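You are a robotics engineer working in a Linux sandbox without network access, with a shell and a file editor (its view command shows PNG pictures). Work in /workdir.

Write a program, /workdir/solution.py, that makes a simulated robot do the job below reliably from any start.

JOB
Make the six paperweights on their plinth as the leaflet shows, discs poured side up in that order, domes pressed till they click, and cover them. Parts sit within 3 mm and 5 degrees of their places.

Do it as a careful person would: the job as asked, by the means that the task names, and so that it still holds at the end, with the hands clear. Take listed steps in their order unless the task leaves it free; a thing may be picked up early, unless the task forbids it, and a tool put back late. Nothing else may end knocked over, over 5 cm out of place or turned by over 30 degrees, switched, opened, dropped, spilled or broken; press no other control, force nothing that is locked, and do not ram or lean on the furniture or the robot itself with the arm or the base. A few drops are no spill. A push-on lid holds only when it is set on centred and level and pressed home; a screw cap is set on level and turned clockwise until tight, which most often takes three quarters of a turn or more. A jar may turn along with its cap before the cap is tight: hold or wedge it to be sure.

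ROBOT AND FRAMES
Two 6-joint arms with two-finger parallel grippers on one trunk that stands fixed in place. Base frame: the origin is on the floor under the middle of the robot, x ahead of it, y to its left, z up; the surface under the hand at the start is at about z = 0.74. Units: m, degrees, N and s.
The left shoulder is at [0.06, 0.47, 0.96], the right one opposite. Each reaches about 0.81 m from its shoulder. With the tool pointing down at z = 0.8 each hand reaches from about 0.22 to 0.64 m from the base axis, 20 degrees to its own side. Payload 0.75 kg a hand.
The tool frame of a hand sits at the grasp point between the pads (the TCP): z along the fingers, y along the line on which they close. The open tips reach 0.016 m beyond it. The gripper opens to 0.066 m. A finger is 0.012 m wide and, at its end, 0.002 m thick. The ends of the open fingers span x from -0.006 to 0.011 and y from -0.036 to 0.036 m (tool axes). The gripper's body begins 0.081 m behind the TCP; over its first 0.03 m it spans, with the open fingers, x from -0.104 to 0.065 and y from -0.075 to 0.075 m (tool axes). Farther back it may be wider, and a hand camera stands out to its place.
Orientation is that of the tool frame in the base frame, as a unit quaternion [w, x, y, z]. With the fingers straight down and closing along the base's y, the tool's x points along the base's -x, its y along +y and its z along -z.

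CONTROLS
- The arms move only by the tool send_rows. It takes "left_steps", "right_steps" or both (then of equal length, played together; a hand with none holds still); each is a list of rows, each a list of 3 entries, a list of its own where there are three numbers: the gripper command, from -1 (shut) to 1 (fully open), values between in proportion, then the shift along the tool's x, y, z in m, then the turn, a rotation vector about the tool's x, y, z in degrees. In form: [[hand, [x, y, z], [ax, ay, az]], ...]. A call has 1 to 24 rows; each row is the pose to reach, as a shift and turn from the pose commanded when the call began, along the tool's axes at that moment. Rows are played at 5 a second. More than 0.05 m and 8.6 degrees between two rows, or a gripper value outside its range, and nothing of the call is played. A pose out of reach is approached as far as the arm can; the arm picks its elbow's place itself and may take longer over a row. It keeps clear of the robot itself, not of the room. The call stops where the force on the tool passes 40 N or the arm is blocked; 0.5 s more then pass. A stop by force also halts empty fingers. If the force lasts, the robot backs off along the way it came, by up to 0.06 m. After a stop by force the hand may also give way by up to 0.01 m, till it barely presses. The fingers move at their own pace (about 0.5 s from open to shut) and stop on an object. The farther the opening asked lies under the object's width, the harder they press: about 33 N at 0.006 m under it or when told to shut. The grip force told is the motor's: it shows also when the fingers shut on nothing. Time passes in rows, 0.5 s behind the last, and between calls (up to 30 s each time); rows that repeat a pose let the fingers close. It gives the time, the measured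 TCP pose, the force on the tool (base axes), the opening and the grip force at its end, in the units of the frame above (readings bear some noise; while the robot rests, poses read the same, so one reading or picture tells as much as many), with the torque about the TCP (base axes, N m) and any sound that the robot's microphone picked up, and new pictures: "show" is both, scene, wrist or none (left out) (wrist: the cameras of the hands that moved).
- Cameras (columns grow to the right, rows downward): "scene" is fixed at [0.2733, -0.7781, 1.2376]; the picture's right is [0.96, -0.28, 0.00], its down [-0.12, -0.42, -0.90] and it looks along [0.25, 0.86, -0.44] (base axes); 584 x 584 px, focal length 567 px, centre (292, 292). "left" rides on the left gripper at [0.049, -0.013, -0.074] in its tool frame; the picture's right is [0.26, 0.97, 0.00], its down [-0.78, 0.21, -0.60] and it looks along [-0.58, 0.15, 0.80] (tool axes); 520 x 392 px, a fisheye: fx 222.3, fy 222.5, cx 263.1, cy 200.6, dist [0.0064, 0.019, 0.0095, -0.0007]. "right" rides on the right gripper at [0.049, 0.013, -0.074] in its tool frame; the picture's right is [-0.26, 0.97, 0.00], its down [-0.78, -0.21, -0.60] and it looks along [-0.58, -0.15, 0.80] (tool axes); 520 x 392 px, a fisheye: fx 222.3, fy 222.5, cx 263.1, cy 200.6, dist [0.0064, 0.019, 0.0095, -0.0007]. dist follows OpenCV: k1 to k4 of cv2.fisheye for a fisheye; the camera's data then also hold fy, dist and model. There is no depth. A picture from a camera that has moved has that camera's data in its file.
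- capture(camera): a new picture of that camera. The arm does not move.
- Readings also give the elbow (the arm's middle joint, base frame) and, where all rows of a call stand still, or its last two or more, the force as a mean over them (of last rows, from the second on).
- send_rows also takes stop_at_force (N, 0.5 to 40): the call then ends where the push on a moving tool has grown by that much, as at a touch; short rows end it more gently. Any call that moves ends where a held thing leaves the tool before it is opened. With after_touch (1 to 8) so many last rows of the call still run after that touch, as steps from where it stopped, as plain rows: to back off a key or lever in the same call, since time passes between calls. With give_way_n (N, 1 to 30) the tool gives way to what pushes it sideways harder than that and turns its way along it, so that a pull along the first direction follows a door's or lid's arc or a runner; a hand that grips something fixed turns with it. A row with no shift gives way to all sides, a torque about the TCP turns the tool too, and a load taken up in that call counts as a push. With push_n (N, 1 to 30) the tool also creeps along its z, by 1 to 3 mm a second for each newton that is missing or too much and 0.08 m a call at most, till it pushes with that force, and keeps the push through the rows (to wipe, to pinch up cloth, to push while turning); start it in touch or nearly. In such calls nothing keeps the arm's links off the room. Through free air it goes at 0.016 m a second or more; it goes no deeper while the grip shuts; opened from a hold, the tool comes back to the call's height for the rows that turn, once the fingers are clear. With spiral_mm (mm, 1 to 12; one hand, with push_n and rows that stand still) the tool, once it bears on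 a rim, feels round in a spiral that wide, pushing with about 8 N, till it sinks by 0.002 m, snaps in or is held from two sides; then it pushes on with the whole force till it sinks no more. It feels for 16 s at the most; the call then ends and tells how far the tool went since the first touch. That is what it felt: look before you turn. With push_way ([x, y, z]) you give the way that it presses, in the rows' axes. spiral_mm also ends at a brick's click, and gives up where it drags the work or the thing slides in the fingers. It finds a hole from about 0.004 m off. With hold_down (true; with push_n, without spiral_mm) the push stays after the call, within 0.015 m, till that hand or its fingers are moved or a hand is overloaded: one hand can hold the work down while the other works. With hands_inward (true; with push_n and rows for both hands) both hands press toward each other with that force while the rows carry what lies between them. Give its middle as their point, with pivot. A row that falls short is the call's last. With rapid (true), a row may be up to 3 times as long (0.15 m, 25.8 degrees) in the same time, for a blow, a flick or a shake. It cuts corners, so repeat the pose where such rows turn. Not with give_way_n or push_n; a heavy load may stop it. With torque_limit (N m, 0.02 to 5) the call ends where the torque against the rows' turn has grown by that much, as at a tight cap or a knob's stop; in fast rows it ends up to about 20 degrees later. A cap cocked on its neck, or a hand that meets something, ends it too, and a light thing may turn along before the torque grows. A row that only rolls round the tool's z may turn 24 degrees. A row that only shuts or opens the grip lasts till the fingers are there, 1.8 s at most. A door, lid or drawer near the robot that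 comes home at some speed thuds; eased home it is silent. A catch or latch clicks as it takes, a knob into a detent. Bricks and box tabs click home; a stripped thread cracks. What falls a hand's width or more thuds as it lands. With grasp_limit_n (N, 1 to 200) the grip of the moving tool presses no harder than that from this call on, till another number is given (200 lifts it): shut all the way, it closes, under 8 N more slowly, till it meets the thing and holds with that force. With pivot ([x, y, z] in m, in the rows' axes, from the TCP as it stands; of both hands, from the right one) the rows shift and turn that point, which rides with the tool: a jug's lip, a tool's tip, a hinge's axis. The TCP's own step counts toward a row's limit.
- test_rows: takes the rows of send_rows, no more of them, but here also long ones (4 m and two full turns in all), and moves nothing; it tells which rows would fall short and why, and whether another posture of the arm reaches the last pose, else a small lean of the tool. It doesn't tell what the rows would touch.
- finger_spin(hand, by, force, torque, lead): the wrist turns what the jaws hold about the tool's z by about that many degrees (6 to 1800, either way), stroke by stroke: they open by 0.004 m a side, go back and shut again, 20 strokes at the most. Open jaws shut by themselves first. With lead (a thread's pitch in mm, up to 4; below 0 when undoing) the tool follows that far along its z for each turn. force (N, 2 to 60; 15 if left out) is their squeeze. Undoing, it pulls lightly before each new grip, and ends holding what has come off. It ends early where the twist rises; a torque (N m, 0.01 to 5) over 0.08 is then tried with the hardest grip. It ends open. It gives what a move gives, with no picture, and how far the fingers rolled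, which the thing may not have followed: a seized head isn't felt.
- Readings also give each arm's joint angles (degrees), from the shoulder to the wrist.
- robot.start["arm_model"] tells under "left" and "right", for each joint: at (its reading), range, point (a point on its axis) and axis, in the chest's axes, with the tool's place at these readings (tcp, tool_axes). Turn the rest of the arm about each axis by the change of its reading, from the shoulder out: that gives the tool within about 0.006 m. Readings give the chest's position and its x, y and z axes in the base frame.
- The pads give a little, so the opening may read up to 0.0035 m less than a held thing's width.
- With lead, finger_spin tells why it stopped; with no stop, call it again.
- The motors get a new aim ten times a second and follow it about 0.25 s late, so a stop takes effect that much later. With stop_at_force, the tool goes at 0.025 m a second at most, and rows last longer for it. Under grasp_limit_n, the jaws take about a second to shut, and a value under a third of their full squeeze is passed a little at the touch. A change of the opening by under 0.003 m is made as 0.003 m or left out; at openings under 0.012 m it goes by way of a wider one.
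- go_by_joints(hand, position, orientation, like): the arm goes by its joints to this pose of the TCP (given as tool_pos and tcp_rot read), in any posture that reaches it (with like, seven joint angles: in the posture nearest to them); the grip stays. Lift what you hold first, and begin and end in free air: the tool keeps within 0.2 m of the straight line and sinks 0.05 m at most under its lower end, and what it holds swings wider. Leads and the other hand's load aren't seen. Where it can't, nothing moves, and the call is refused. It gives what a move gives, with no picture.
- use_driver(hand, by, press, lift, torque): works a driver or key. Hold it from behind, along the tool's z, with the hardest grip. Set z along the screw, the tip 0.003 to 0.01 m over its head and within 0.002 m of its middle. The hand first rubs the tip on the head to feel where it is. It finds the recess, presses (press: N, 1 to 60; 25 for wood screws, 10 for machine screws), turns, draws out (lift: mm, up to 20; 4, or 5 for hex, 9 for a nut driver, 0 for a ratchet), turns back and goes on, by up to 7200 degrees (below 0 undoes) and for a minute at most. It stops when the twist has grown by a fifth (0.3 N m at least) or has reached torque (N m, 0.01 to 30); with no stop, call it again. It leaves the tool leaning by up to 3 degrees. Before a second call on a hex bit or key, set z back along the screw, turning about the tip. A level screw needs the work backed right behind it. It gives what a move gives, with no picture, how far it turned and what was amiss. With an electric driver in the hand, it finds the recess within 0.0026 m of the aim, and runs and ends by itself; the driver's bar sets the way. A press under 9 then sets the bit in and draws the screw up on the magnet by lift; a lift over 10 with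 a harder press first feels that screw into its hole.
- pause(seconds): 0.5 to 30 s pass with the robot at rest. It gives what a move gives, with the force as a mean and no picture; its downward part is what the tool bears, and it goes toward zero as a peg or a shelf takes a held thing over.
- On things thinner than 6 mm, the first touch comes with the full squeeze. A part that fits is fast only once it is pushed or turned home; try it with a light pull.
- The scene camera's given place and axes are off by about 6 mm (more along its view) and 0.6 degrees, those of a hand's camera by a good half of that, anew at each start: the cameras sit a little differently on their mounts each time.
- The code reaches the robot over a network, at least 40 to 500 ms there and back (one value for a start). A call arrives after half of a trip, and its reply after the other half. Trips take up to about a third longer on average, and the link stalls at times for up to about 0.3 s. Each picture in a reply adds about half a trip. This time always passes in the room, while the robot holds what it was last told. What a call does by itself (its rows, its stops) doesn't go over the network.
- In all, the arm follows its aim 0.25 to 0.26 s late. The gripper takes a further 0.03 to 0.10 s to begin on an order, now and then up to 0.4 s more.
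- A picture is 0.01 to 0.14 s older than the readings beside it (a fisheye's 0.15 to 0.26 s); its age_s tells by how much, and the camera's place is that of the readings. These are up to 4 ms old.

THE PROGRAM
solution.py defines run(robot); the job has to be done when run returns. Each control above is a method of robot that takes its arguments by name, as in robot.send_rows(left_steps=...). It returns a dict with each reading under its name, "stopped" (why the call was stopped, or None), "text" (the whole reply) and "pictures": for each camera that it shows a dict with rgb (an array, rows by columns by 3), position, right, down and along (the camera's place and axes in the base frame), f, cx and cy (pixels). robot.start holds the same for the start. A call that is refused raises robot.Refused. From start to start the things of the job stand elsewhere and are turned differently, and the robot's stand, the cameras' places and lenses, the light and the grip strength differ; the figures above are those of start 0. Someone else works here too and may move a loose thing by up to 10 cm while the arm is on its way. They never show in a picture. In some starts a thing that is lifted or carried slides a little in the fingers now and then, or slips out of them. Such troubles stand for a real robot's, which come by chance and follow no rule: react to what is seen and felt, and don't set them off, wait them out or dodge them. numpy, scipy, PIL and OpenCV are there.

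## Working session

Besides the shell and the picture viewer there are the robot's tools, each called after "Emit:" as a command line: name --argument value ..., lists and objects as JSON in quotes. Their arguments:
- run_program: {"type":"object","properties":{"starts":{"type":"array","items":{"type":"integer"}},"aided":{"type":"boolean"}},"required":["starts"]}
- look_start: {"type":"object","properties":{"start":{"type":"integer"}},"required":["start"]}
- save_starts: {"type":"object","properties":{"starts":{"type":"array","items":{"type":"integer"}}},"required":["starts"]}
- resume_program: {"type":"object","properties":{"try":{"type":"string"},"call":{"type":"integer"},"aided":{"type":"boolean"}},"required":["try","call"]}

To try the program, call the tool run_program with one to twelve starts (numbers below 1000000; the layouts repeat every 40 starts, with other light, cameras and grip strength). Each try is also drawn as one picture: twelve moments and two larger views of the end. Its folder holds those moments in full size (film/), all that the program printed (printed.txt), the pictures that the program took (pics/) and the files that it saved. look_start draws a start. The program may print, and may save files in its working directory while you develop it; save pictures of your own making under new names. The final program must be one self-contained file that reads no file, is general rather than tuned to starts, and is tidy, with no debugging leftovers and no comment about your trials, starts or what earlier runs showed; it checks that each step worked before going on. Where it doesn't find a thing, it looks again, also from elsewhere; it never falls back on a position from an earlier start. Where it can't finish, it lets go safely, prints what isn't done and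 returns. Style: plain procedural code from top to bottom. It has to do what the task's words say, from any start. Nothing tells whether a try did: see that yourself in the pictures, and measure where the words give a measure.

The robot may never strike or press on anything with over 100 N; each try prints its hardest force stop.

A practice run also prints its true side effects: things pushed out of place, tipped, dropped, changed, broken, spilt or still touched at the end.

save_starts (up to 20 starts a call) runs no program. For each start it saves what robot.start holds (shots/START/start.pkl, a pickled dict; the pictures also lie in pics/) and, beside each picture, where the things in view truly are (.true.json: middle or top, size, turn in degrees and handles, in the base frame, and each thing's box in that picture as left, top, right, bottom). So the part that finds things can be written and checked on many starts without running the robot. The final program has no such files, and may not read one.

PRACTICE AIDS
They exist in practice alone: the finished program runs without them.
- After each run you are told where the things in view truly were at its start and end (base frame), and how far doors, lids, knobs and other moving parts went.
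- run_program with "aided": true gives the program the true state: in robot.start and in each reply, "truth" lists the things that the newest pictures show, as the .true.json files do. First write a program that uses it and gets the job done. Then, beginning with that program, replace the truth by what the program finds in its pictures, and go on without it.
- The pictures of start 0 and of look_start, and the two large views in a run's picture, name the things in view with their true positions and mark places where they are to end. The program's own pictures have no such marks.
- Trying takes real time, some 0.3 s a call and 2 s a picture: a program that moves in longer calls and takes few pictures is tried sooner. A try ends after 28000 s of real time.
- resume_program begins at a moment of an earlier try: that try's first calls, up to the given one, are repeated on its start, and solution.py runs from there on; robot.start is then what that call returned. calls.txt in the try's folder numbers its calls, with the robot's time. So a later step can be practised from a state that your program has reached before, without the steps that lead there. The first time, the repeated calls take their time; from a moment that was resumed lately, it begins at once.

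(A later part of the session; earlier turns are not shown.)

```bash
cd /workdir && wc -l src/*.py && cat src/a_head.py src/f_motion.py
```

```text
  147 src/a_head.py
  118 src/b_kin.py
  150 src/c_vision.py
  163 src/d_plinth.py
   84 src/e_parts.py
  159 src/f_motion.py
  128 src/g_plinth_steps.py
  306 src/h_parts_steps.py
  178 src/i_cover.py
   47 src/j_run.py
 1480 total
"""Make six paperweights on their plinth, as the leaflet shows, and cover them.

The plinth is drawn to where both hands reach it upright, and serves as the gauge on which each arm
finds the errors of its joints. Every part is measured in the hand's camera before it is taken, again
in the hand over its place, and once more after it is let go. Lengths are in m, angles in degrees.
"""
import cv2
import numpy as np
from scipy import ndimage
from scipy.optimize import least_squares
from scipy.spatial.transform import Rotation

MM = 0.001
UP = np.array([0.0, 0.0, 1.0])
TABLE_Z, BOARD_Z, PLATE_Z = 0.740, 0.749, 0.765
TRAVEL_Z = 0.835                                 # at this height the hand carries a part clear over the others
FREE_AIR_Z = 0.85                                # above it, neither the hand nor its load touches anything
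TIP = 16 * MM                                    # how far the fingertips reach beyond the TCP
FULL_OPENING = 66 * MM
PAD_X = 3 * MM                                   # the middle of the fingertips along the tool's x
# A finger in the tool's axes (mm), y counted from its pad: four corners about the tip, then the knuckle.
FINGER_OUTLINE = np.array([[-12.1, 2.4, -14], [-1.2, -0.6, 16], [8.9, -0.2, 16], [13.8, 16.2, -14],
                           [26, 25, -25], [32, 60, -35], [-10, 90, -75], [-40, 6, -70]])

PLATE_HALF = np.array([98.0, 65.0]) * MM         # the cream plate that holds the recesses
PLINTH_HALF = np.array([108.0, 75.0]) * MM
RECESS_RADIUS, RECESS_DEPTH, LEDGE_DEPTH = 22.1 * MM, 3.4 * MM, 10 * MM
COVER_HALF, COVER_WALL, COVER_HEIGHT = np.array([102.5, 69.5]) * MM, 3 * MM, 48.5 * MM
COVER_WEIGHT = 2.2                               # N
KNOB_Z = 58 * MM                                 # the underside of the cover's knob, over the cover's foot
# The leaflet's view from above, in the plinth's axes (x to the right, y to the back), in working order.
PLACES = {'pink': (66, -33), 'blue': (0, -33), 'yellow': (-66, -33),
          'purple': (66, 33), 'orange': (0, 33), 'teal': (-66, 33)}
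# The strips of the plate between two recesses, or a recess and its edge: their middle, direction and width (mm).
BRIDGES = ([((x, 0), 0, 22) for x in (-66, 0, 66)] + [((x, y), 0, 10) for x in (-66, 0, 66) for y in (-60, 60)]
           + [((x, y), 90, 22 if abs(x) < 66 else 10) for x in (-93, -33, 33, 93) for y in (-33, 33)])
HUES = {'pink': 328, 'blue': 220, 'yellow': 52, 'purple': 272, 'orange': 24, 'teal': 174}

# Round parts (mm): solids and hulls as (radius, bottom, top), and the circles that show as (radius, height).
SETTING_BODY = [(21.1, 0, 11.7), (18.1, 11.7, 18.6)]
SETTING_RIMS = [(21.1, 0), (21.1, 11.7), (18.1, 11.7), (18.1, 18.6), (15.9, 18.6)]
SHAPES = {
    'setting': dict(solids=SETTING_BODY, hull=SETTING_BODY, circles=SETTING_RIMS + [(15.9, 10)], bore=15.9),
    'filled': dict(solids=SETTING_BODY, hull=SETTING_BODY, circles=SETTING_RIMS, bore=15.9),
    'dome': dict(solids=[(21.25, 0, 10.5)], hull=[(21.5, 0, 11), (16, 11, 17), (10, 17, 22)],
                 circles=[(21.25, 0), (21.4, 10.5), (17.35, 11.05)]),
    'disc': dict(solids=[(15, 0, 7)], hull=[(15, 0, 7)], circles=[(14.8, 0), (14.8, 7)]),
    'knob': dict(solids=[(6.5, -9, 0), (11, 0, 12)], hull=[(11, 0, 12)], circles=[(6.5, -9), (11, 0), (11, 12)]),
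}
WIDTH = {'setting': 42 * MM, 'dome': 44 * MM, 'disc': 30 * MM, 'knob': 22 * MM}
CLEAR = {'setting': 0.38, 'dome': 0.4, 'disc': 0.5, 'knob': 0.4}       # how well a part's edges show, at the least
# For the search from above: between which radii (mm) a part's rims lie, how high on it, and on what level.
RIMS = {'setting': (15.5, 22, 12 * MM, 0.759), 'dome': (15.5, 22, 12 * MM, 0.759),
        'disc': (13.5, 16.5, 6 * MM, 0.759), 'knob': (9.5, 13.5, 7 * MM, 0.814)}
TIP_HEIGHT = {'setting': 6 * MM, 'dome': 3.5 * MM, 'disc': 4 * MM, 'knob': -MM}   # of the fingertips over its underside
SEAT_HEIGHT = {'setting': 0.0, 'disc': 10 * MM, 'dome': 12 * MM}       # over the floor of the recess
MOUTH_HEIGHT = {'setting': RECESS_DEPTH, 'disc': 18 * MM, 'dome': 18 * MM}   # where it would catch

SEATED = {'setting': 1.4, 'disc': 2.9, 'dome': 3.1}           # how high (mm) over its seat it may look
TIPPING = 10.0                                   # a part goes in tipped, so that its low edge finds the way

# Where a hand looks for loose parts; y counts toward its own side.
SEARCH_SPOTS = {'setting': [(0.46, 0.24), (0.59, 0.22), (0.5, 0.38)],
                'dome': [(0.46, 0.38), (0.59, 0.38), (0.5, 0.24)],
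                'disc': [(0.49, 0.24), (0.58, 0.3), (0.49, 0.4)],
                'knob': [(0.6, 0.25), (0.6, 0.36), (0.48, 0.25)]}
WIDER_SEARCH = [(0.35, 0.28), (0.42, 0.1), (0.56, 0.08), (0.28, 0.12), (0.25, 0.35), (0.42, 0.52), (0.58, 0.52)]

JOINTS = [0, 1, 3, 4, 5, 6]                      # waist, shoulder, elbow, forearm roll, wrist pitch, wrist roll
UPPER_ARM, FOREARM, WRIST = 0.306, 0.300, 0.200
STRETCH = 0.962                                  # beyond it, the joints' friction reads as a hard push
SHOULDER_STOP = 80.0                             # the upper arm's largest angle from the vertical
# How far a joint's aim has to lead it, turning up and turning down, and how that grows with its lever.
LEAD = np.array([[0.06, 0.34, -0.03, 0.14, 0.18, 0.18], [-0.16, 0.26, -0.75, -0.26, -0.11, -0.08]])
LEAD_PER_LEVER = np.array([[0, 1.5, 0, 0, 3.2, 0], [0, 4.4, 0, 0, 3.2, 0]])
STIFFNESS = np.array([38.0, 265.0, 227.0, 18.0, 37.0, 15.0])  # N m per radian


class Failed(Exception):
    """A step that could not be done."""


class Setback(Exception):
    """Something that calls for a new look and another try."""


class Slipped(Setback):
    """What was held has left the fingers."""


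class BadGrip(Setback):
    """The held part has to be set down and taken anew."""


class PlinthMoved(Setback):
    """The plinth has to be looked for again."""


# ---------------------------------------------------------------- geometry

def turn(vector):
    """The rotation matrix of a rotation vector in radians."""
    return cv2.Rodrigues(np.asarray(vector, float))[0]


def turn_of(matrix):
    return Rotation.from_matrix(matrix).as_rotvec()


def yawed(angle):
    return turn(UP * np.radians(angle))


def yaw_of(matrix):
    return np.degrees(np.arctan2(matrix[1, 0], matrix[0, 0]))


def wrapped(angle, period=360.0):
    return (angle + period / 2) % period - period / 2


def unit(vectors):
    return vectors / (np.linalg.norm(vectors, axis=-1, keepdims=True) + 1e-12)


def squared_up(columns):
    """The rotation matrix nearest to three roughly orthogonal axes."""
    u, _, vt = np.linalg.svd(np.array(columns, float).T)
    return u @ vt


def tilt_of(rot):
    return float(np.degrees(np.arccos(np.clip(rot[2, 2], -1, 1))))


def levelling(axis):
    """The least rotation that sets an axis upright."""
    return turn(unit(np.cross(axis, UP)) * np.arccos(np.clip(axis[2], -1, 1)))


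def flat_distance(a, b):
    return float(np.hypot(a[0] - b[0], a[1] - b[1]))


def at_height(point, z):
    return np.array([point[0], point[1], z])


# ---------------------------------------------------------------- moving

def play(robot, arm, aims, grip=None, look=False, **options):
    """Send joint aims to the arm as rows. Gives the last reply."""
    arm['grip'] = arm['grip'] if grip is None else float(np.clip(grip, -1, 1))
    steps = [arm['aim']]
    for aim in aims + [aims[-1]] * 2 * look:
        (pos, rot, _), (to, axes, _) = chain(arm, steps[-1]), chain(arm, aim)
        count = int(max(np.linalg.norm(to - pos) / 0.046, np.linalg.norm(turn_of(rot.T @ axes)) / 0.14)) + 1
        steps += list(np.linspace(steps[-1], aim, count + 1)[1:])
    for first in range(1, len(steps), 24):
        pos, rot, _ = chain(arm, arm['aim'])
        poses = [chain(arm, aim) for aim in steps[first:first + 24]]
        rows = [[arm['grip'], (rot.T @ (to - pos)).tolist(), np.degrees(turn_of(rot.T @ axes)).tolist()] for to, axes, _ in poses]
        show = 'wrist' if look and first + 24 >= len(steps) else 'none'
        reply = robot.send_rows(**{arm['name'] + '_steps': rows}, show=show, **options)
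        read_arm(arm, reply)
        arm['aim'] = steps[first + len(rows) - 1]
        trace(arm, reply)  #DBG
        arm['clicked'] |= 'snap' in reply['text'] or 'click' in reply['text']
        if reply['stopped']:
            arm.update(aim=arm['joints'].copy(), load=np.zeros(6), anchored=False)
            break
    if arm['held'] and (arm['opening'] < arm['held']['width'] - 6 * MM or 'left the tool' in str(reply['stopped'])):
        arm['held'] = None
        raise Slipped('a part slipped from the fingers')
    return reply


def anchor(robot, arm):
    """Command the arm's aim outright. Rows count from the commanded pose, which is not known at first or after a stop."""
    pos, rot, _ = chain(arm, arm['aim'])
    try:
        reply = robot.go_by_joints(hand=arm['name'], position=pos.tolist(), like=np.insert(arm['aim'], 2, 0.0).tolist(),
                                   orientation=np.roll(Rotation.from_matrix(rot).as_quat(), 1).tolist())
    except robot.Refused:
        note('ANCHOR REFUSED')  #DBG
        return
    note('ANCHOR', arm['name'], np.array(reply[arm['name'] + '_joint angles'])[JOINTS] - arm['joints'])  #DBG
    read_arm(arm, reply)
    trace(arm, reply)  #DBG
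    arm['anchored'] = not reply['stopped']


def follow(robot, arm, path, grip=None, look=False, push=None):
    """Lead the joints along a path of readings, each aimed ahead by what its friction holds back.

    With push, the tool is in touch with something and is to bear on it with that force (N, base axes).
    In free air, what the joints miss corrects their leads.
    """
    if not arm['anchored'] and tool_pose(arm)[0][2] > FREE_AIR_Z:
        anchor(robot, arm)
    force = (0 * UP if push is None else push) + COVER_WEIGHT * UP * bool(arm['held'] and arm['held']['kind'] == 'knob')
    load = np.degrees(np.degrees(force @ chain(arm, path[-1])[2][:3]) / STIFFNESS)
    aim, last, way, aims = arm['aim'] - arm['load'], arm['joints'], np.zeros(6), []
    run = np.zeros(6)  #DBG
    for index, joints in enumerate(path):
        moving = np.abs(joints - last) > 0.03
        run = np.where(moving & (np.sign(joints - last) != way), 0, run) + np.abs(joints - last) * moving  #DBG
        way, last = np.where(moving, np.sign(joints - last), way), np.where(moving, joints, last)
        leads = arm['lead'] + LEAD_PER_LEVER * np.degrees(chain(arm, joints)[2][2])
        aim = np.where(moving, joints + np.where(way > 0, *leads), aim)
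        aims.append(aim + arm['load'] + (load - arm['load']) * min(1, (index + 1) / min(3, len(path))))
    arm['load'] = load
    reply = play(robot, arm, aims, grip, look)
    miss = arm['joints'] - path[-1]
    if push is None:
        if reply['stopped']:
            raise Setback('the arm was stopped on its way')
        arm['lead'] = arm['lead'] - 0.3 * np.clip(miss, -0.6, 0.6) * [way > 0, way < 0]
    keep('move', hand=arm['name'], joints=arm['joints'], aim=arm['aim'], way=way, run=run, free=push is None, anchored=arm['anchored'], cover=bool(np.any(force)), opening=arm['opening'], step=path[-1] - path[max(-3, -len(path))])  #DBG
    note('   miss', miss, (chain(arm, arm['joints'])[0] - chain(arm, path[-1])[0]) @ yawed(bearing(arm, tool_pose(arm)[0])) / MM)  #DBG
    return reply


def path_through(arm, poses, stride):
    """Joint readings along straight lines through true tool poses, slowing toward the end."""
    pos, rot = tool_pose(arm)
    joints, path = arm['joints'] + arm['errors'], []
    for index, (to, axes) in enumerate(poses):
        twist = turn_of(axes @ rot.T)
        count = int(max(1, np.ceil(np.linalg.norm(to - pos) / stride), np.ceil(np.linalg.norm(twist) / 0.11)))
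        shares = list(np.arange(1, count + 1) / count)
        if index == len(poses) - 1:
            shares[-1:] = [1 - 0.45 / count, 1 - 0.15 / count, 1]
        for share in shares:
            joints = solve_joints(arm, pos + share * (to - pos), turn(share * twist) @ rot, joints)
            path.append(joints - arm['errors'])
        pos, rot = to, axes
    return path


def move(robot, arm, poses, grip=None, look=False, stride=0.03, push=None):
    return follow(robot, arm, path_through(arm, poses, stride), grip, look, push)


def ease(robot, arm, point, to, look=False, push=None):
    """Take a point of the tool a short way. The elbow, which moves in jerks, stays."""
    step = solve_point(arm, point, to, arm['joints'] + arm['errors']) - arm['errors'] - arm['joints']
    return follow(robot, arm, [arm['joints'] + share * step for share in (0.3, 0.6, 0.85, 1.0)], look=look, push=push)


def settle(robot, arm, point, to, slack):
    """Ease a point of the tool to a place till it is within the slack: outward, sideways and in height (mm)."""
    for _ in range(5):
        pos, rot = tool_pose(arm)
        if (np.abs((pos + rot @ point - to) @ yawed(bearing(arm, to))) < np.array(slack) * MM).all():
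            break
        ease(robot, arm, point, to)


def travel(robot, arm, pos, rot, grip=None, look=False, height=TRAVEL_Z):
    """Go to a pose, by way of a safe height unless it is close by. The wrist rolls the way that keeps it in its range."""
    now, axes = tool_pose(arm)
    z = max(height * (flat_distance(now, pos) > 0.02), min(now[2], pos[2]))
    first, last = within_reach(arm, at_height(now, max(z, now[2])), axes), within_reach(arm, at_height(pos, max(z, pos[2])), rot)
    (roll, lean), (new_roll, new_lean) = attitude(arm, now, axes), attitude(arm, pos, rot)
    count = int(max(1, np.ceil(flat_distance(now, pos) / 0.06), np.ceil(abs(new_roll - roll) / 40)))
    poses = [(first, axes)] if now[2] < z - 2 * MM else []
    for share in np.arange(1, count) / count:
        point = first + share * (last - first)
        between = roll + share * (new_roll - roll)
        slant = max(lean + share * (new_lean - lean), least_lean(arm, point, between))
        poses.append((point, pointing_down(arm, point, between, slant)))
    return move(robot, arm, poses + [(last, rot)] * bool(pos[2] < z - MM) + [(pos, rot)], grip, look)


def set_opening(robot, arm, opening, look=False, **options):
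    return play(robot, arm, [arm['aim']] * 2, grip_for(opening), look, **options)


def grip_for(opening):
    return 2 * opening / FULL_OPENING - 1


def view_of(robot, arm, reply):
    """The picture that came with a reply, or else a new one."""
    picture = reply['pictures'].get(arm['name']) or robot.capture(camera=arm['name'])['pictures'][arm['name']]
    view = dict(make_view(arm, picture), reply=reply)
    keep_view(arm, view, picture, reply)  #DBG
    return view


def look_at(robot, arm, point, distance, lean=0.0, roll=0.0, ahead=5.0):
    """Take a picture with a point in the clear part of it, below the fingers."""
    sight = np.array([-np.sin(np.radians(ahead)), 0, np.cos(np.radians(ahead))])
    for slant in np.arange(lean, 60, 4):
        rot = pointing_down(arm, point, roll, slant)
        pos = point - rot @ (arm['eye'] + distance * sight)
        if can_reach(arm, pos, rot):
            break
    return view_of(robot, arm, travel(robot, arm, pos, rot, None if arm['held'] else 1.0, look=True, height=0.86))


def park(robot, arm):
    pos = at_height(arm['base'] + [0.26, 0, 0], 0.98)
    travel(robot, arm, pos, pointing_down(arm, pos), height=0.93)
```

```bash
cd /workdir && cat src/h_parts_steps.py src/j_run.py
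```

```text
# ---------------------------------------------------------------- steps 2 to 4: taking a part

def pick_out(robot, arm, job, kind, name, view, spot, start):
    """Of the parts that a picture shows about a spot, the one with this name that is best taken next, or None.

    That is a clear one near start. A faint one gets a closer look; places that misled before count against it.
    """
    placed = [part['pos'] for part in parts_on(*arm['plinth'], job['made']) if part['kind'] == kind]
    fits = find_parts(view, (spot + 0.04 * outward(arm, spot))[:2], kind, arm['plinth'])
    note('survey', name, [(p['name'], p['pos'] / MM, p['quality']) for p in fits if p['quality'] > 0.25])  #DBG
    for fit in fits:
        fit['misses'] = sum(flat_distance(fit['pos'], pos) < 0.015 for pos in 2 * placed + job['mistaken'])
        distance = 0 if kind == 'disc' else flat_distance(fit['pos'], start)
        fit['cost'] = fit['misses'] + (not is_clear(fit)) + 3 * distance - 2 * min(fit['quality'], CLEAR[kind] + 0.08)
    parts = [fit for fit in fits if fit['name'] == name and fit['misses'] < 2 and fit['quality'] > CLEAR[kind] - 0.12
             and flat_distance(fit['pos'], arm['base']) < 0.76 and flat_distance(fit['pos'], spot) < 0.16]
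    for part in sorted(parts, key=lambda fit: fit['cost'])[:3]:
        if part['quality'] < CLEAR[kind] + 0.06:
            view = look_at(robot, arm, part['pos'], 0.17, lean=8.0)
            part = measure_part(view, kind, part['pos'], np.eye(3), 1.5 * part['doubt'], tries=30000, slack=3.5)
            note('closer', part['name'], part['pos'] / MM, part['quality'], tilt_of(part['rot']))  #DBG
        if is_clear(part) and part['name'] == name:
            around = [fit['pos'] for fit in fits if fit['quality'] > 0.3 and flat_distance(fit['pos'], part['pos']) > 0.025]
            return dict(part, rot=part['rot'] if tilt_of(part['rot']) > 15 else np.eye(3), around=around)
        job['mistaken'].append(part['pos'])
    return None


def find_part(robot, arm, job, kind, name):
    """Look for a loose part: where it was last seen, then all over this arm's side, then once more from other angles."""
    level, lost = RIMS[kind][3] - 0.01, job.pop('last seen', None)
    spots = [np.array([x, np.sign(arm['base'][1]) * y, level]) for x, y in SEARCH_SPOTS[kind] + WIDER_SEARCH]
    for distance, roll in ((0.26, 0.0), (0.21, 35.0)):
        if lost is not None:
            view = look_at(robot, arm, at_height(lost, level), distance, 4.0, roll, ahead=8.0)
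            part = pick_out(robot, arm, job, kind, name, view, lost, lost)
            if part:
                return part
        for spot in spots:
            view = look_at(robot, arm, spot, distance, 8.0, roll, ahead=0.0)
            part = pick_out(robot, arm, job, kind, name, view, spot, arm['base'])
            if part:
                return part
        job['mistaken'].clear()
    raise Failed(f'no loose {name} {"disc " * (kind == "disc")}was found')


def choose_grasp(arm, part, around, wanted_lean):
    """The tool's pose for taking a part: clear of its neighbours, near a wanted lean and, if the arm can, square to it."""
    axis = part['rot'][:, 2]
    for share, pitch in ((1.0, 18.0), (0.6, 13.0), (0.2, 13.0)):
        tilt, options = turn(-share * turn_of(levelling(axis))), []
        for roll in range(-90, 91, 15):
            for lean in range(-20, 65, 2):
                rot = tilt @ gripping(arm, part['pos'], roll, lean)
                slant = np.radians(tilt_of(-part['rot'].T @ rot))
                height = TIP_HEIGHT[part['kind']] + (3.5 * np.cos(slant) + 4.5 * np.sin(slant)) * MM
                pos = part['pos'] + axis * height - rot @ [PAD_X, 0, TIP - 3.5 * MM]
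                tips = [pos + rot @ [PAD_X, side * (WIDTH[part['kind']] / 2 + 10 * MM), TIP] for side in (-1, 1)]
                if can_reach(arm, pos + MM * outward(arm, pos), rot, pitch):
                    crowding = sum(max(0, 0.033 - flat_distance(tip, other)) for tip in tips for other in around) / MM
                    banking = (abs(tips[0][2] - tips[1][2]) + abs((tips[0] - tips[1]) @ axis)) / MM
                    options.append((abs(lean - wanted_lean) + 0.06 * abs(roll) + 3 * crowding + 1.5 * banking, pos, rot))
        if options:
            return min(options, key=lambda option: option[0])[1:]
    raise Setback(f'a {part["kind"]} is out of reach')


def take(robot, arm, job, part, wanted_lean):
    """Measure a part from close by, grip it by its sides and lift it."""
    kind, name, around = part['kind'], part['name'], part['around']
    for _ in range(4):
        job['last seen'] = part['pos']
        job['mistaken'].append(part['pos'])
        pos, rot = choose_grasp(arm, part, around, wanted_lean)
        above = within_reach(arm, pos + 0.03 * part['rot'][:, 2], rot)
        view = view_of(robot, arm, travel(robot, arm, above, rot, 1.0, look=True))
        fit = measure_part(view, kind, part['pos'], part['rot'], part['doubt'], tries=12000)
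        note('hover', fit['name'], fit['quality'], fit['count'], (fit['pos'] - part['pos']) / MM, fit['pos'] / MM, 'tilt', tilt_of(fit['rot']), attitude(arm, pos, rot))  #DBG
        keep('hover', fit=fit)  #DBG
        if not is_clear(fit) or fit['name'] != name:
            raise Setback(f'the {kind} is not where it was seen')
        job['mistaken'].pop()
        fit['rot'] = fit['rot'] if tilt_of(fit['rot']) > 5 else np.eye(3)
        shift = fit['pos'] - part['pos']
        settled = flat_distance(shift, UP) < 6 * MM and abs(shift[2]) < 12 * MM and tilt_of(part['rot'].T @ fit['rot']) < 5
        pos, part = pos + shift, dict(fit, doubt=fit['doubt'] / 2)
        if settled:
            break
    move(robot, arm, [(pos + 9 * MM * part['rot'][:, 2], rot)], grip_for(WIDTH[kind] + 14 * MM), stride=0.012)
    settle(robot, arm, np.zeros(3), pos, (2.0, 2.5, 1.0 if kind == 'disc' else 1.5))
    set_opening(robot, arm, 0.0)
    now, axes = tool_pose(arm)
    note('shut', axes.T @ (now - pos) / MM, arm['opening'] / MM, 'plan', axes.T @ (part['pos'] - now) / MM)  #DBG
    if not -4.5 * MM < arm['opening'] - WIDTH[kind] < 2 * MM:
        raise Setback(f'the {kind} was not gripped')
    place, axis = np.array([part['pos'] - now, part['rot'][:, 2]]) @ axes * [1, 0, 1]      # the pads centre and square it
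    arm['held'] = dict(kind=kind, pos=place, rot=turn([0, np.arctan2(axis[0], axis[2]), 0]), width=arm['opening'])
    arm['clicked'] = False


def held_pose(arm):
    pos, rot = tool_pose(arm)
    return pos + rot @ arm['held']['pos'], rot @ arm['held']['rot']


def let_go(robot, arm):
    """Open the fingers, no farther than needed, and draw them clear."""
    opening, arm['held'] = min(arm['opening'] + 10 * MM, FULL_OPENING), None
    set_opening(robot, arm, opening)
    pos, rot = tool_pose(arm)
    move(robot, arm, [(within_reach(arm, pos + 0.02 * UP, rot), rot)], stride=0.01)


def put_aside(robot, arm, job):
    """Set the held part down on the bare table near the arm, from where it can be taken with a better grip."""
    held, spot = arm['held'], np.array([0.335, np.sign(arm['base'][1]) * 0.215, TABLE_Z])
    lean = min((lean for lean in range(-10, 30) if can_reach(arm, spot + 0.02 * UP, gripping(arm, spot, 0, lean), 17.0)),
               key=lambda lean: tilt_of(gripping(arm, spot, 0, lean) @ held['rot']))
    rot = gripping(arm, spot, 0, lean)
    rim = WIDTH[held['kind']] / 2 * np.sin(np.radians(tilt_of(rot @ held['rot'])))
    pos = spot + rim * UP - rot @ held['pos']
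    travel(robot, arm, pos + 0.012 * UP, rot)
    ease(robot, arm, np.zeros(3), pos - MM * UP, push=0 * UP)
    job['last seen'] = spot
    let_go(robot, arm)


# ---------------------------------------------------------------- steps 2 to 4: placing it

def seat_of(arm, job, kind, colour):
    """Where the middle of a part's underside belongs."""
    pos, rot = arm['plinth']
    return pos + rot @ job['feet'].get(colour, slot_centre(colour)) + (SEAT_HEIGHT[kind] - RECESS_DEPTH) * UP


def refit_plinth(view, arm, made):
    """Correct the plinth's pose, as this arm knows it, by a picture from close by."""
    fit = fit_plinth(view, *arm['plinth'], spread_of([0.5, 0.5, 0.8], [2.5, 2.5, 1.5]), made)
    note('   plinth', fit['quality'], fit['count'], (fit['pos'] - arm['plinth'][0]) / MM, 'tilt', tilt_of(fit['rot']))  #DBG
    DBG['plinth'] = fit  #DBG
    if fit['quality'] < 0.42 or fit['count'] < 30:
        raise PlinthMoved('the plinth is not where it was seen')
    arm['plinth'] = (fit['pos'], fit['rot'])


def sight_seat(robot, arm, job, colour, reply):
    """Measure in one picture how the part sits in the fingers and where the plinth is. Gives the part's seat."""
    view, kind = view_of(robot, arm, reply), arm['held']['kind']
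    pos, rot = view['tool_pos'], view['tool_rot']
    fit = fit_part(view, kind, *held_pose(arm), spread_of([1, 5, 0], [2, 0.7, 2], rot), masked=False)
    if fit['quality'] < CLEAR[kind] + 0.05:
        fit = fit_part(view, kind, *held_pose(arm), spread_of([2, 15, 0], [4, 1, 4], rot), tries=24000, masked=False)
    note('   held', fit['quality'], fit['count'], rot.T @ (fit['pos'] - pos) / MM, 'tilt', np.degrees(turn_of(levelling(fit['rot'][:, 2]))) @ rot)  #DBG
    arm['held'].update(pos=rot.T @ (fit['pos'] - pos), rot=rot.T @ fit['rot'])
    refit_plinth(view, arm, job['made'])
    note('gap', kind, colour, (fit['pos'] - seat_of(arm, job, kind, colour)) @ yawed(bearing(arm, fit['pos'])) / MM)  #DBG
    keep('gap', fits=[fit, DBG['plinth']])  #DBG
    return seat_of(arm, job, kind, colour)


def carrying_pose(arm, point, tipping):
    """The tool's pose that holds the middle of the part's underside at a point, its near edge tipped down."""
    rot = gripping(arm, point)
    rot = turn(np.radians(tipping) * np.cross(outward(arm, point), UP)) @ levelling(rot @ arm['held']['rot'][:, 2]) @ rot
    return point - rot @ arm['held']['pos'], rot


def choose_tipping(arm, seat):
    """Whether the held part's near or far edge goes first: the one that leaves the hand leaning just a little."""
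    options = []
    for tipping in (TIPPING, -TIPPING):
        pos, rot = carrying_pose(arm, seat + 0.02 * UP, tipping)
        if can_reach(arm, pos, rot, 17.0) and can_reach(arm, pos - 0.02 * UP, rot, 17.0) and tilt_of(-rot) < 23:
            options.append((abs(attitude(arm, pos, rot)[1] - 7), tipping))
    if not options:
        raise BadGrip(f'the {arm["held"]["kind"]} needs another grip')
    return min(options)[1]


def insert(robot, arm, job, colour):
    """Land the tipped part a little off its seat, and slide it till its low edge meets the seat's wall."""
    kind = arm['held']['kind']
    mouth = MOUTH_HEIGHT[kind] - SEAT_HEIGHT[kind]
    seat = seat_of(arm, job, kind, colour)
    for _ in range(3):
        tipping = choose_tipping(arm, seat)
        way = outward(arm, seat) * np.sign(tipping) * (1 if kind == 'dome' else -1)
        reply = travel(robot, arm, *carrying_pose(arm, seat - 3 * MM * way + (mouth + 22 * MM) * UP, tipping), look=True)
        seat = sight_seat(robot, arm, job, colour, reply)
        if choose_tipping(arm, seat) != tipping:
            continue
        start = seat - 3 * MM * way + (mouth + 8 * MM) * UP
        move(robot, arm, [carrying_pose(arm, start, tipping)], stride=0.006)
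        settle(robot, arm, arm['held']['pos'], start, (2.0, 1.2, 3.0))
        note('start', tipping, attitude(arm, *tool_pose(arm)), (held_pose(arm)[0] - seat) @ yawed(bearing(arm, seat)) / MM)  #DBG
        ease(robot, arm, arm['held']['pos'], at_height(start, seat[2] + mouth - 3 * MM), push=0 * UP)
        for stroke in (3, 5.5, 8):
            slide, sink = (min(stroke, 5), 2.5 + stroke) if kind == 'dome' else (stroke, 3 + stroke / 3)
            to = seat + slide * MM * way + (mouth - sink * MM) * UP
            seat = sight_seat(robot, arm, job, colour, ease(robot, arm, arm['held']['pos'], to, look=True, push=0 * UP))
            pos, rot = held_pose(arm)
            along, middle = (pos - seat) @ way, seat[2] + mouth - pos[2]
            edge = middle + WIDTH[kind] / 2 * np.sin(np.radians(tilt_of(rot)))
            depth, slack = (middle, 4.5 * MM) if kind == 'dome' else (edge, 3.3 * MM)
            note('stroke', stroke, 'along', (pos - seat) @ way / MM, 'off', flat_distance(pos, seat) / MM, 'depth', depth / MM, 'tilt', tilt_of(rot))  #DBG
            if depth > 2.3 * MM and flat_distance(pos, seat) < slack and along > 0:
                return
            if along > (slack if edge > 3.5 * MM else 2.5 * MM):
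                break
    raise BadGrip(f'the {kind} does not go in')


def look_at_seat(robot, arm, job, kind, colour):
    """Fit the part at a seat from a little aside. Gives the fit, and whether it sits level and at its depth."""
    seat = seat_of(arm, job, kind, colour)
    pos = seat + 0.062 * UP + 0.012 * outward(arm, seat)
    view = view_of(robot, arm, travel(robot, arm, pos, pointing_down(arm, seat, 0, max(14, least_lean(arm, pos))), 1.0, look=True))
    made = dict(job['made'], **{colour: job['made'].get(colour, []) + [kind]})
    refit_plinth(view, arm, made)
    seat, rot = seat_of(arm, job, kind, colour), arm['plinth'][1]
    others = [part for part in parts_on(*arm['plinth'], made) if part['colour'] != colour]
    above = {'setting': RECESS_DEPTH, 'disc': 6.5 * MM, 'dome': -MM}[kind]
    level = fit_part(view, kind, seat, rot, spread_of([0, 0, 0], [1.2, 1.2, 0.5]), others, above)
    free = fit_part(view, kind, seat + 3 * MM * UP, rot, spread_of([7, 7, 0], [3, 3, 3]), others, above, tries=24000)
    fit = free if free['quality'] > level['quality'] + 0.04 else level
    fit.update(name=name_part(view, fit), doubt=2 * MM * unit(seat - view['pos']))
    seated = (is_clear(fit) and flat_distance(fit['pos'], seat) < 3.3 * MM and fit['pos'][2] - seat[2] < SEATED[kind] * MM
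              and tilt_of(rot.T @ fit['rot']) < (8 if kind == 'disc' else 4.5))
    note('placed', seated, kind, colour, fit['name'], *[(f['quality'], f['count'], rot.T @ (f['pos'] - seat) / MM, tilt_of(rot.T @ f['rot'])) for f in (level, free)])  #DBG
    keep('placed', fits=[fit, DBG['plinth']])  #DBG
    if seated and kind != 'dome':
        foot = arm['plinth'][0] + rot @ slot_centre(colour) - RECESS_DEPTH * UP
        setting = fit_part(view, 'filled' if kind == 'disc' else kind, foot, rot, spread_of([0, 0, 0], [1, 1, 0]), others, RECESS_DEPTH)
        job['feet'][colour] = at_height(rot.T @ (setting['pos'] - arm['plinth'][0]), 0)
    return fit, seated


def press_dome(robot, arm, dome):
    """Press on a dome's top with the shut fingertips, harder by steps, till it clicks."""
    top = dome['pos'] + 23.5 * MM * dome['rot'][:, 2]
    tips, rot = np.array([3.8 * MM, 0, TIP]), pointing_down(arm, top, 0, least_lean(arm, top + TIP * UP) + 3)
    move(robot, arm, [(top + 10 * MM * UP - rot @ tips, rot)], -1.0, stride=0.008)
    settle(robot, arm, tips, top + 5 * MM * UP, (1.5, 1.5, 3.0))
    reply = ease(robot, arm, tips, top - 3 * MM * UP, push=0 * UP)
    for force in (6, 11, 16, 20, 24, 27):
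        if arm['clicked'] or reply['stopped']:
            break
        reply = follow(robot, arm, [arm['joints']] * 4, push=-force * UP)
        note('press', force, (tool_pose(arm)[0] + tool_pose(arm)[1] @ tips - top) @ yawed(bearing(arm, top)) / MM, reply[arm['name'] + '_contact_force'])  #DBG
    follow(robot, arm, [arm['joints']] * 3, push=0 * UP)


def add_part(robot, arm, job, kind, colour):
    """Fetch a part and put it in its place; after a setback, go on from how things then stand."""
    name = colour if kind == 'disc' else kind
    job['mistaken'], trouble, at_seat, stray = [], None, False, None
    for _ in range(10):
        note('=====', kind, colour)  #DBG
        keep('state', job=job, kind=kind, colour=colour, call=DBG['call'])  #DBG
        try:
            if isinstance(trouble, PlinthMoved):
                follow_plinth(robot, arm, job)
            if isinstance(trouble, BadGrip):
                put_aside(robot, arm, job)
            seat, trouble = seat_of(arm, job, kind, colour), None
            if not at_seat:
                if not arm['held']:
                    placed = [part['pos'] for part in parts_on(*arm['plinth'], job['made']) if part['colour'] != colour]
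                    part = dict(stray, around=placed) if stray else find_part(robot, arm, job, kind, name)
                    stray = None
                    take(robot, arm, job, part, max(0, least_lean(arm, seat + 0.015 * UP) - 6))
                insert(robot, arm, job, colour)
                at_seat = True
                let_go(robot, arm)
            for _ in range(2):
                fit, seated = look_at_seat(robot, arm, job, kind, colour)
                if seated and kind == 'dome' and not arm['clicked']:
                    press_dome(robot, arm, fit)
                if seated and fit['name'] == name and (kind != 'dome' or arm['clicked']):
                    job['made'].setdefault(colour, []).append(kind)
                    job.pop('last seen', None)
                    return
            job['last seen'], at_seat, stray = seat, False, fit if is_clear(fit) and fit['name'] == name else None
        except Slipped as slip:
            note('SLIP', tool_pose(arm)[0] / MM)  #DBG
            trouble, job['last seen'] = slip, tool_pose(arm)[0]
            at_seat = flat_distance(job['last seen'], seat_of(arm, job, kind, colour)) < 0.02
        except Setback as setback:
            note('SETBACK', setback)  #DBG
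            trouble = setback
    raise Failed(f'the {kind} of the {colour} paperweight could not be placed')


def follow_plinth(robot, arm, job):
    """Find the plinth anew, and draw it back if it has left the place that both hands reach."""
    if arm['held'] and arm['held']['kind'] == 'knob':
        set_cover_aside(robot, arm, job)
    find_plinth(robot, arm, job)
    arm['plinth'] = job['plinth']
    if flat_distance(job['plinth'][0], plinth_goal(*job['plinth'])) > 0.04:
        if arm['held']:
            put_aside(robot, arm, job)
        bring_plinth(robot, job)


# ---------------------------------------------------------------- the job

def persist(step, *arguments):
    """Do a step, and do it anew after a setback."""
    for _ in range(3):
        try:
            return step(*arguments)
        except Setback as setback:
            note('SETBACK', setback)  #DBG
            trouble = setback
    raise Failed(str(trouble))


def withdraw(robot, arm, job):
    """Set down what the hand still holds, and take the hand clear of the work."""
    if arm['held'] and arm['held']['kind'] == 'knob':
        set_cover_aside(robot, arm, job)
    elif arm['held']:
        put_aside(robot, arm, job)
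    park(robot, arm)


def run(robot):
    arms = {name: make_arm(robot.start, name) for name in ('left', 'right')}
    for name, arm in arms.items():
        arm['first_view'] = make_view(arm, robot.start['pictures'][name])
    job = dict(arms=arms, stand=0, made={}, feet={})
    parts = [(kind, colour) for kind in ('setting', 'disc', 'dome') for colour in PLACES]
    try:
        persist(bring_plinth, robot, job)
        for kind, colour in parts:
            arm = arms['right' if kind == 'disc' else 'left']
            add_part(robot, arm, job, kind, colour)
            if all(kind in job['made'].get(other, []) for other in PLACES):
                persist(park, robot, arm)
        keep('state', job=job, kind='cover', colour='', call=DBG['call'])  #DBG
        add_cover(robot, arms['right'], job)
    except (Failed, robot.Refused) as reason:
        missing = [f'{colour} {kind}' for kind, colour in parts if kind not in job['made'].get(colour, [])]
        print(f'Stopped: {reason}. Not done: {", ".join(missing + ["cover"])}.')
    for arm in arms.values():
        try:
            persist(withdraw, robot, arm, job)
        except (Failed, robot.Refused) as reason:
            print(f'The {arm["name"]} hand is not clear: {reason}.')
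```

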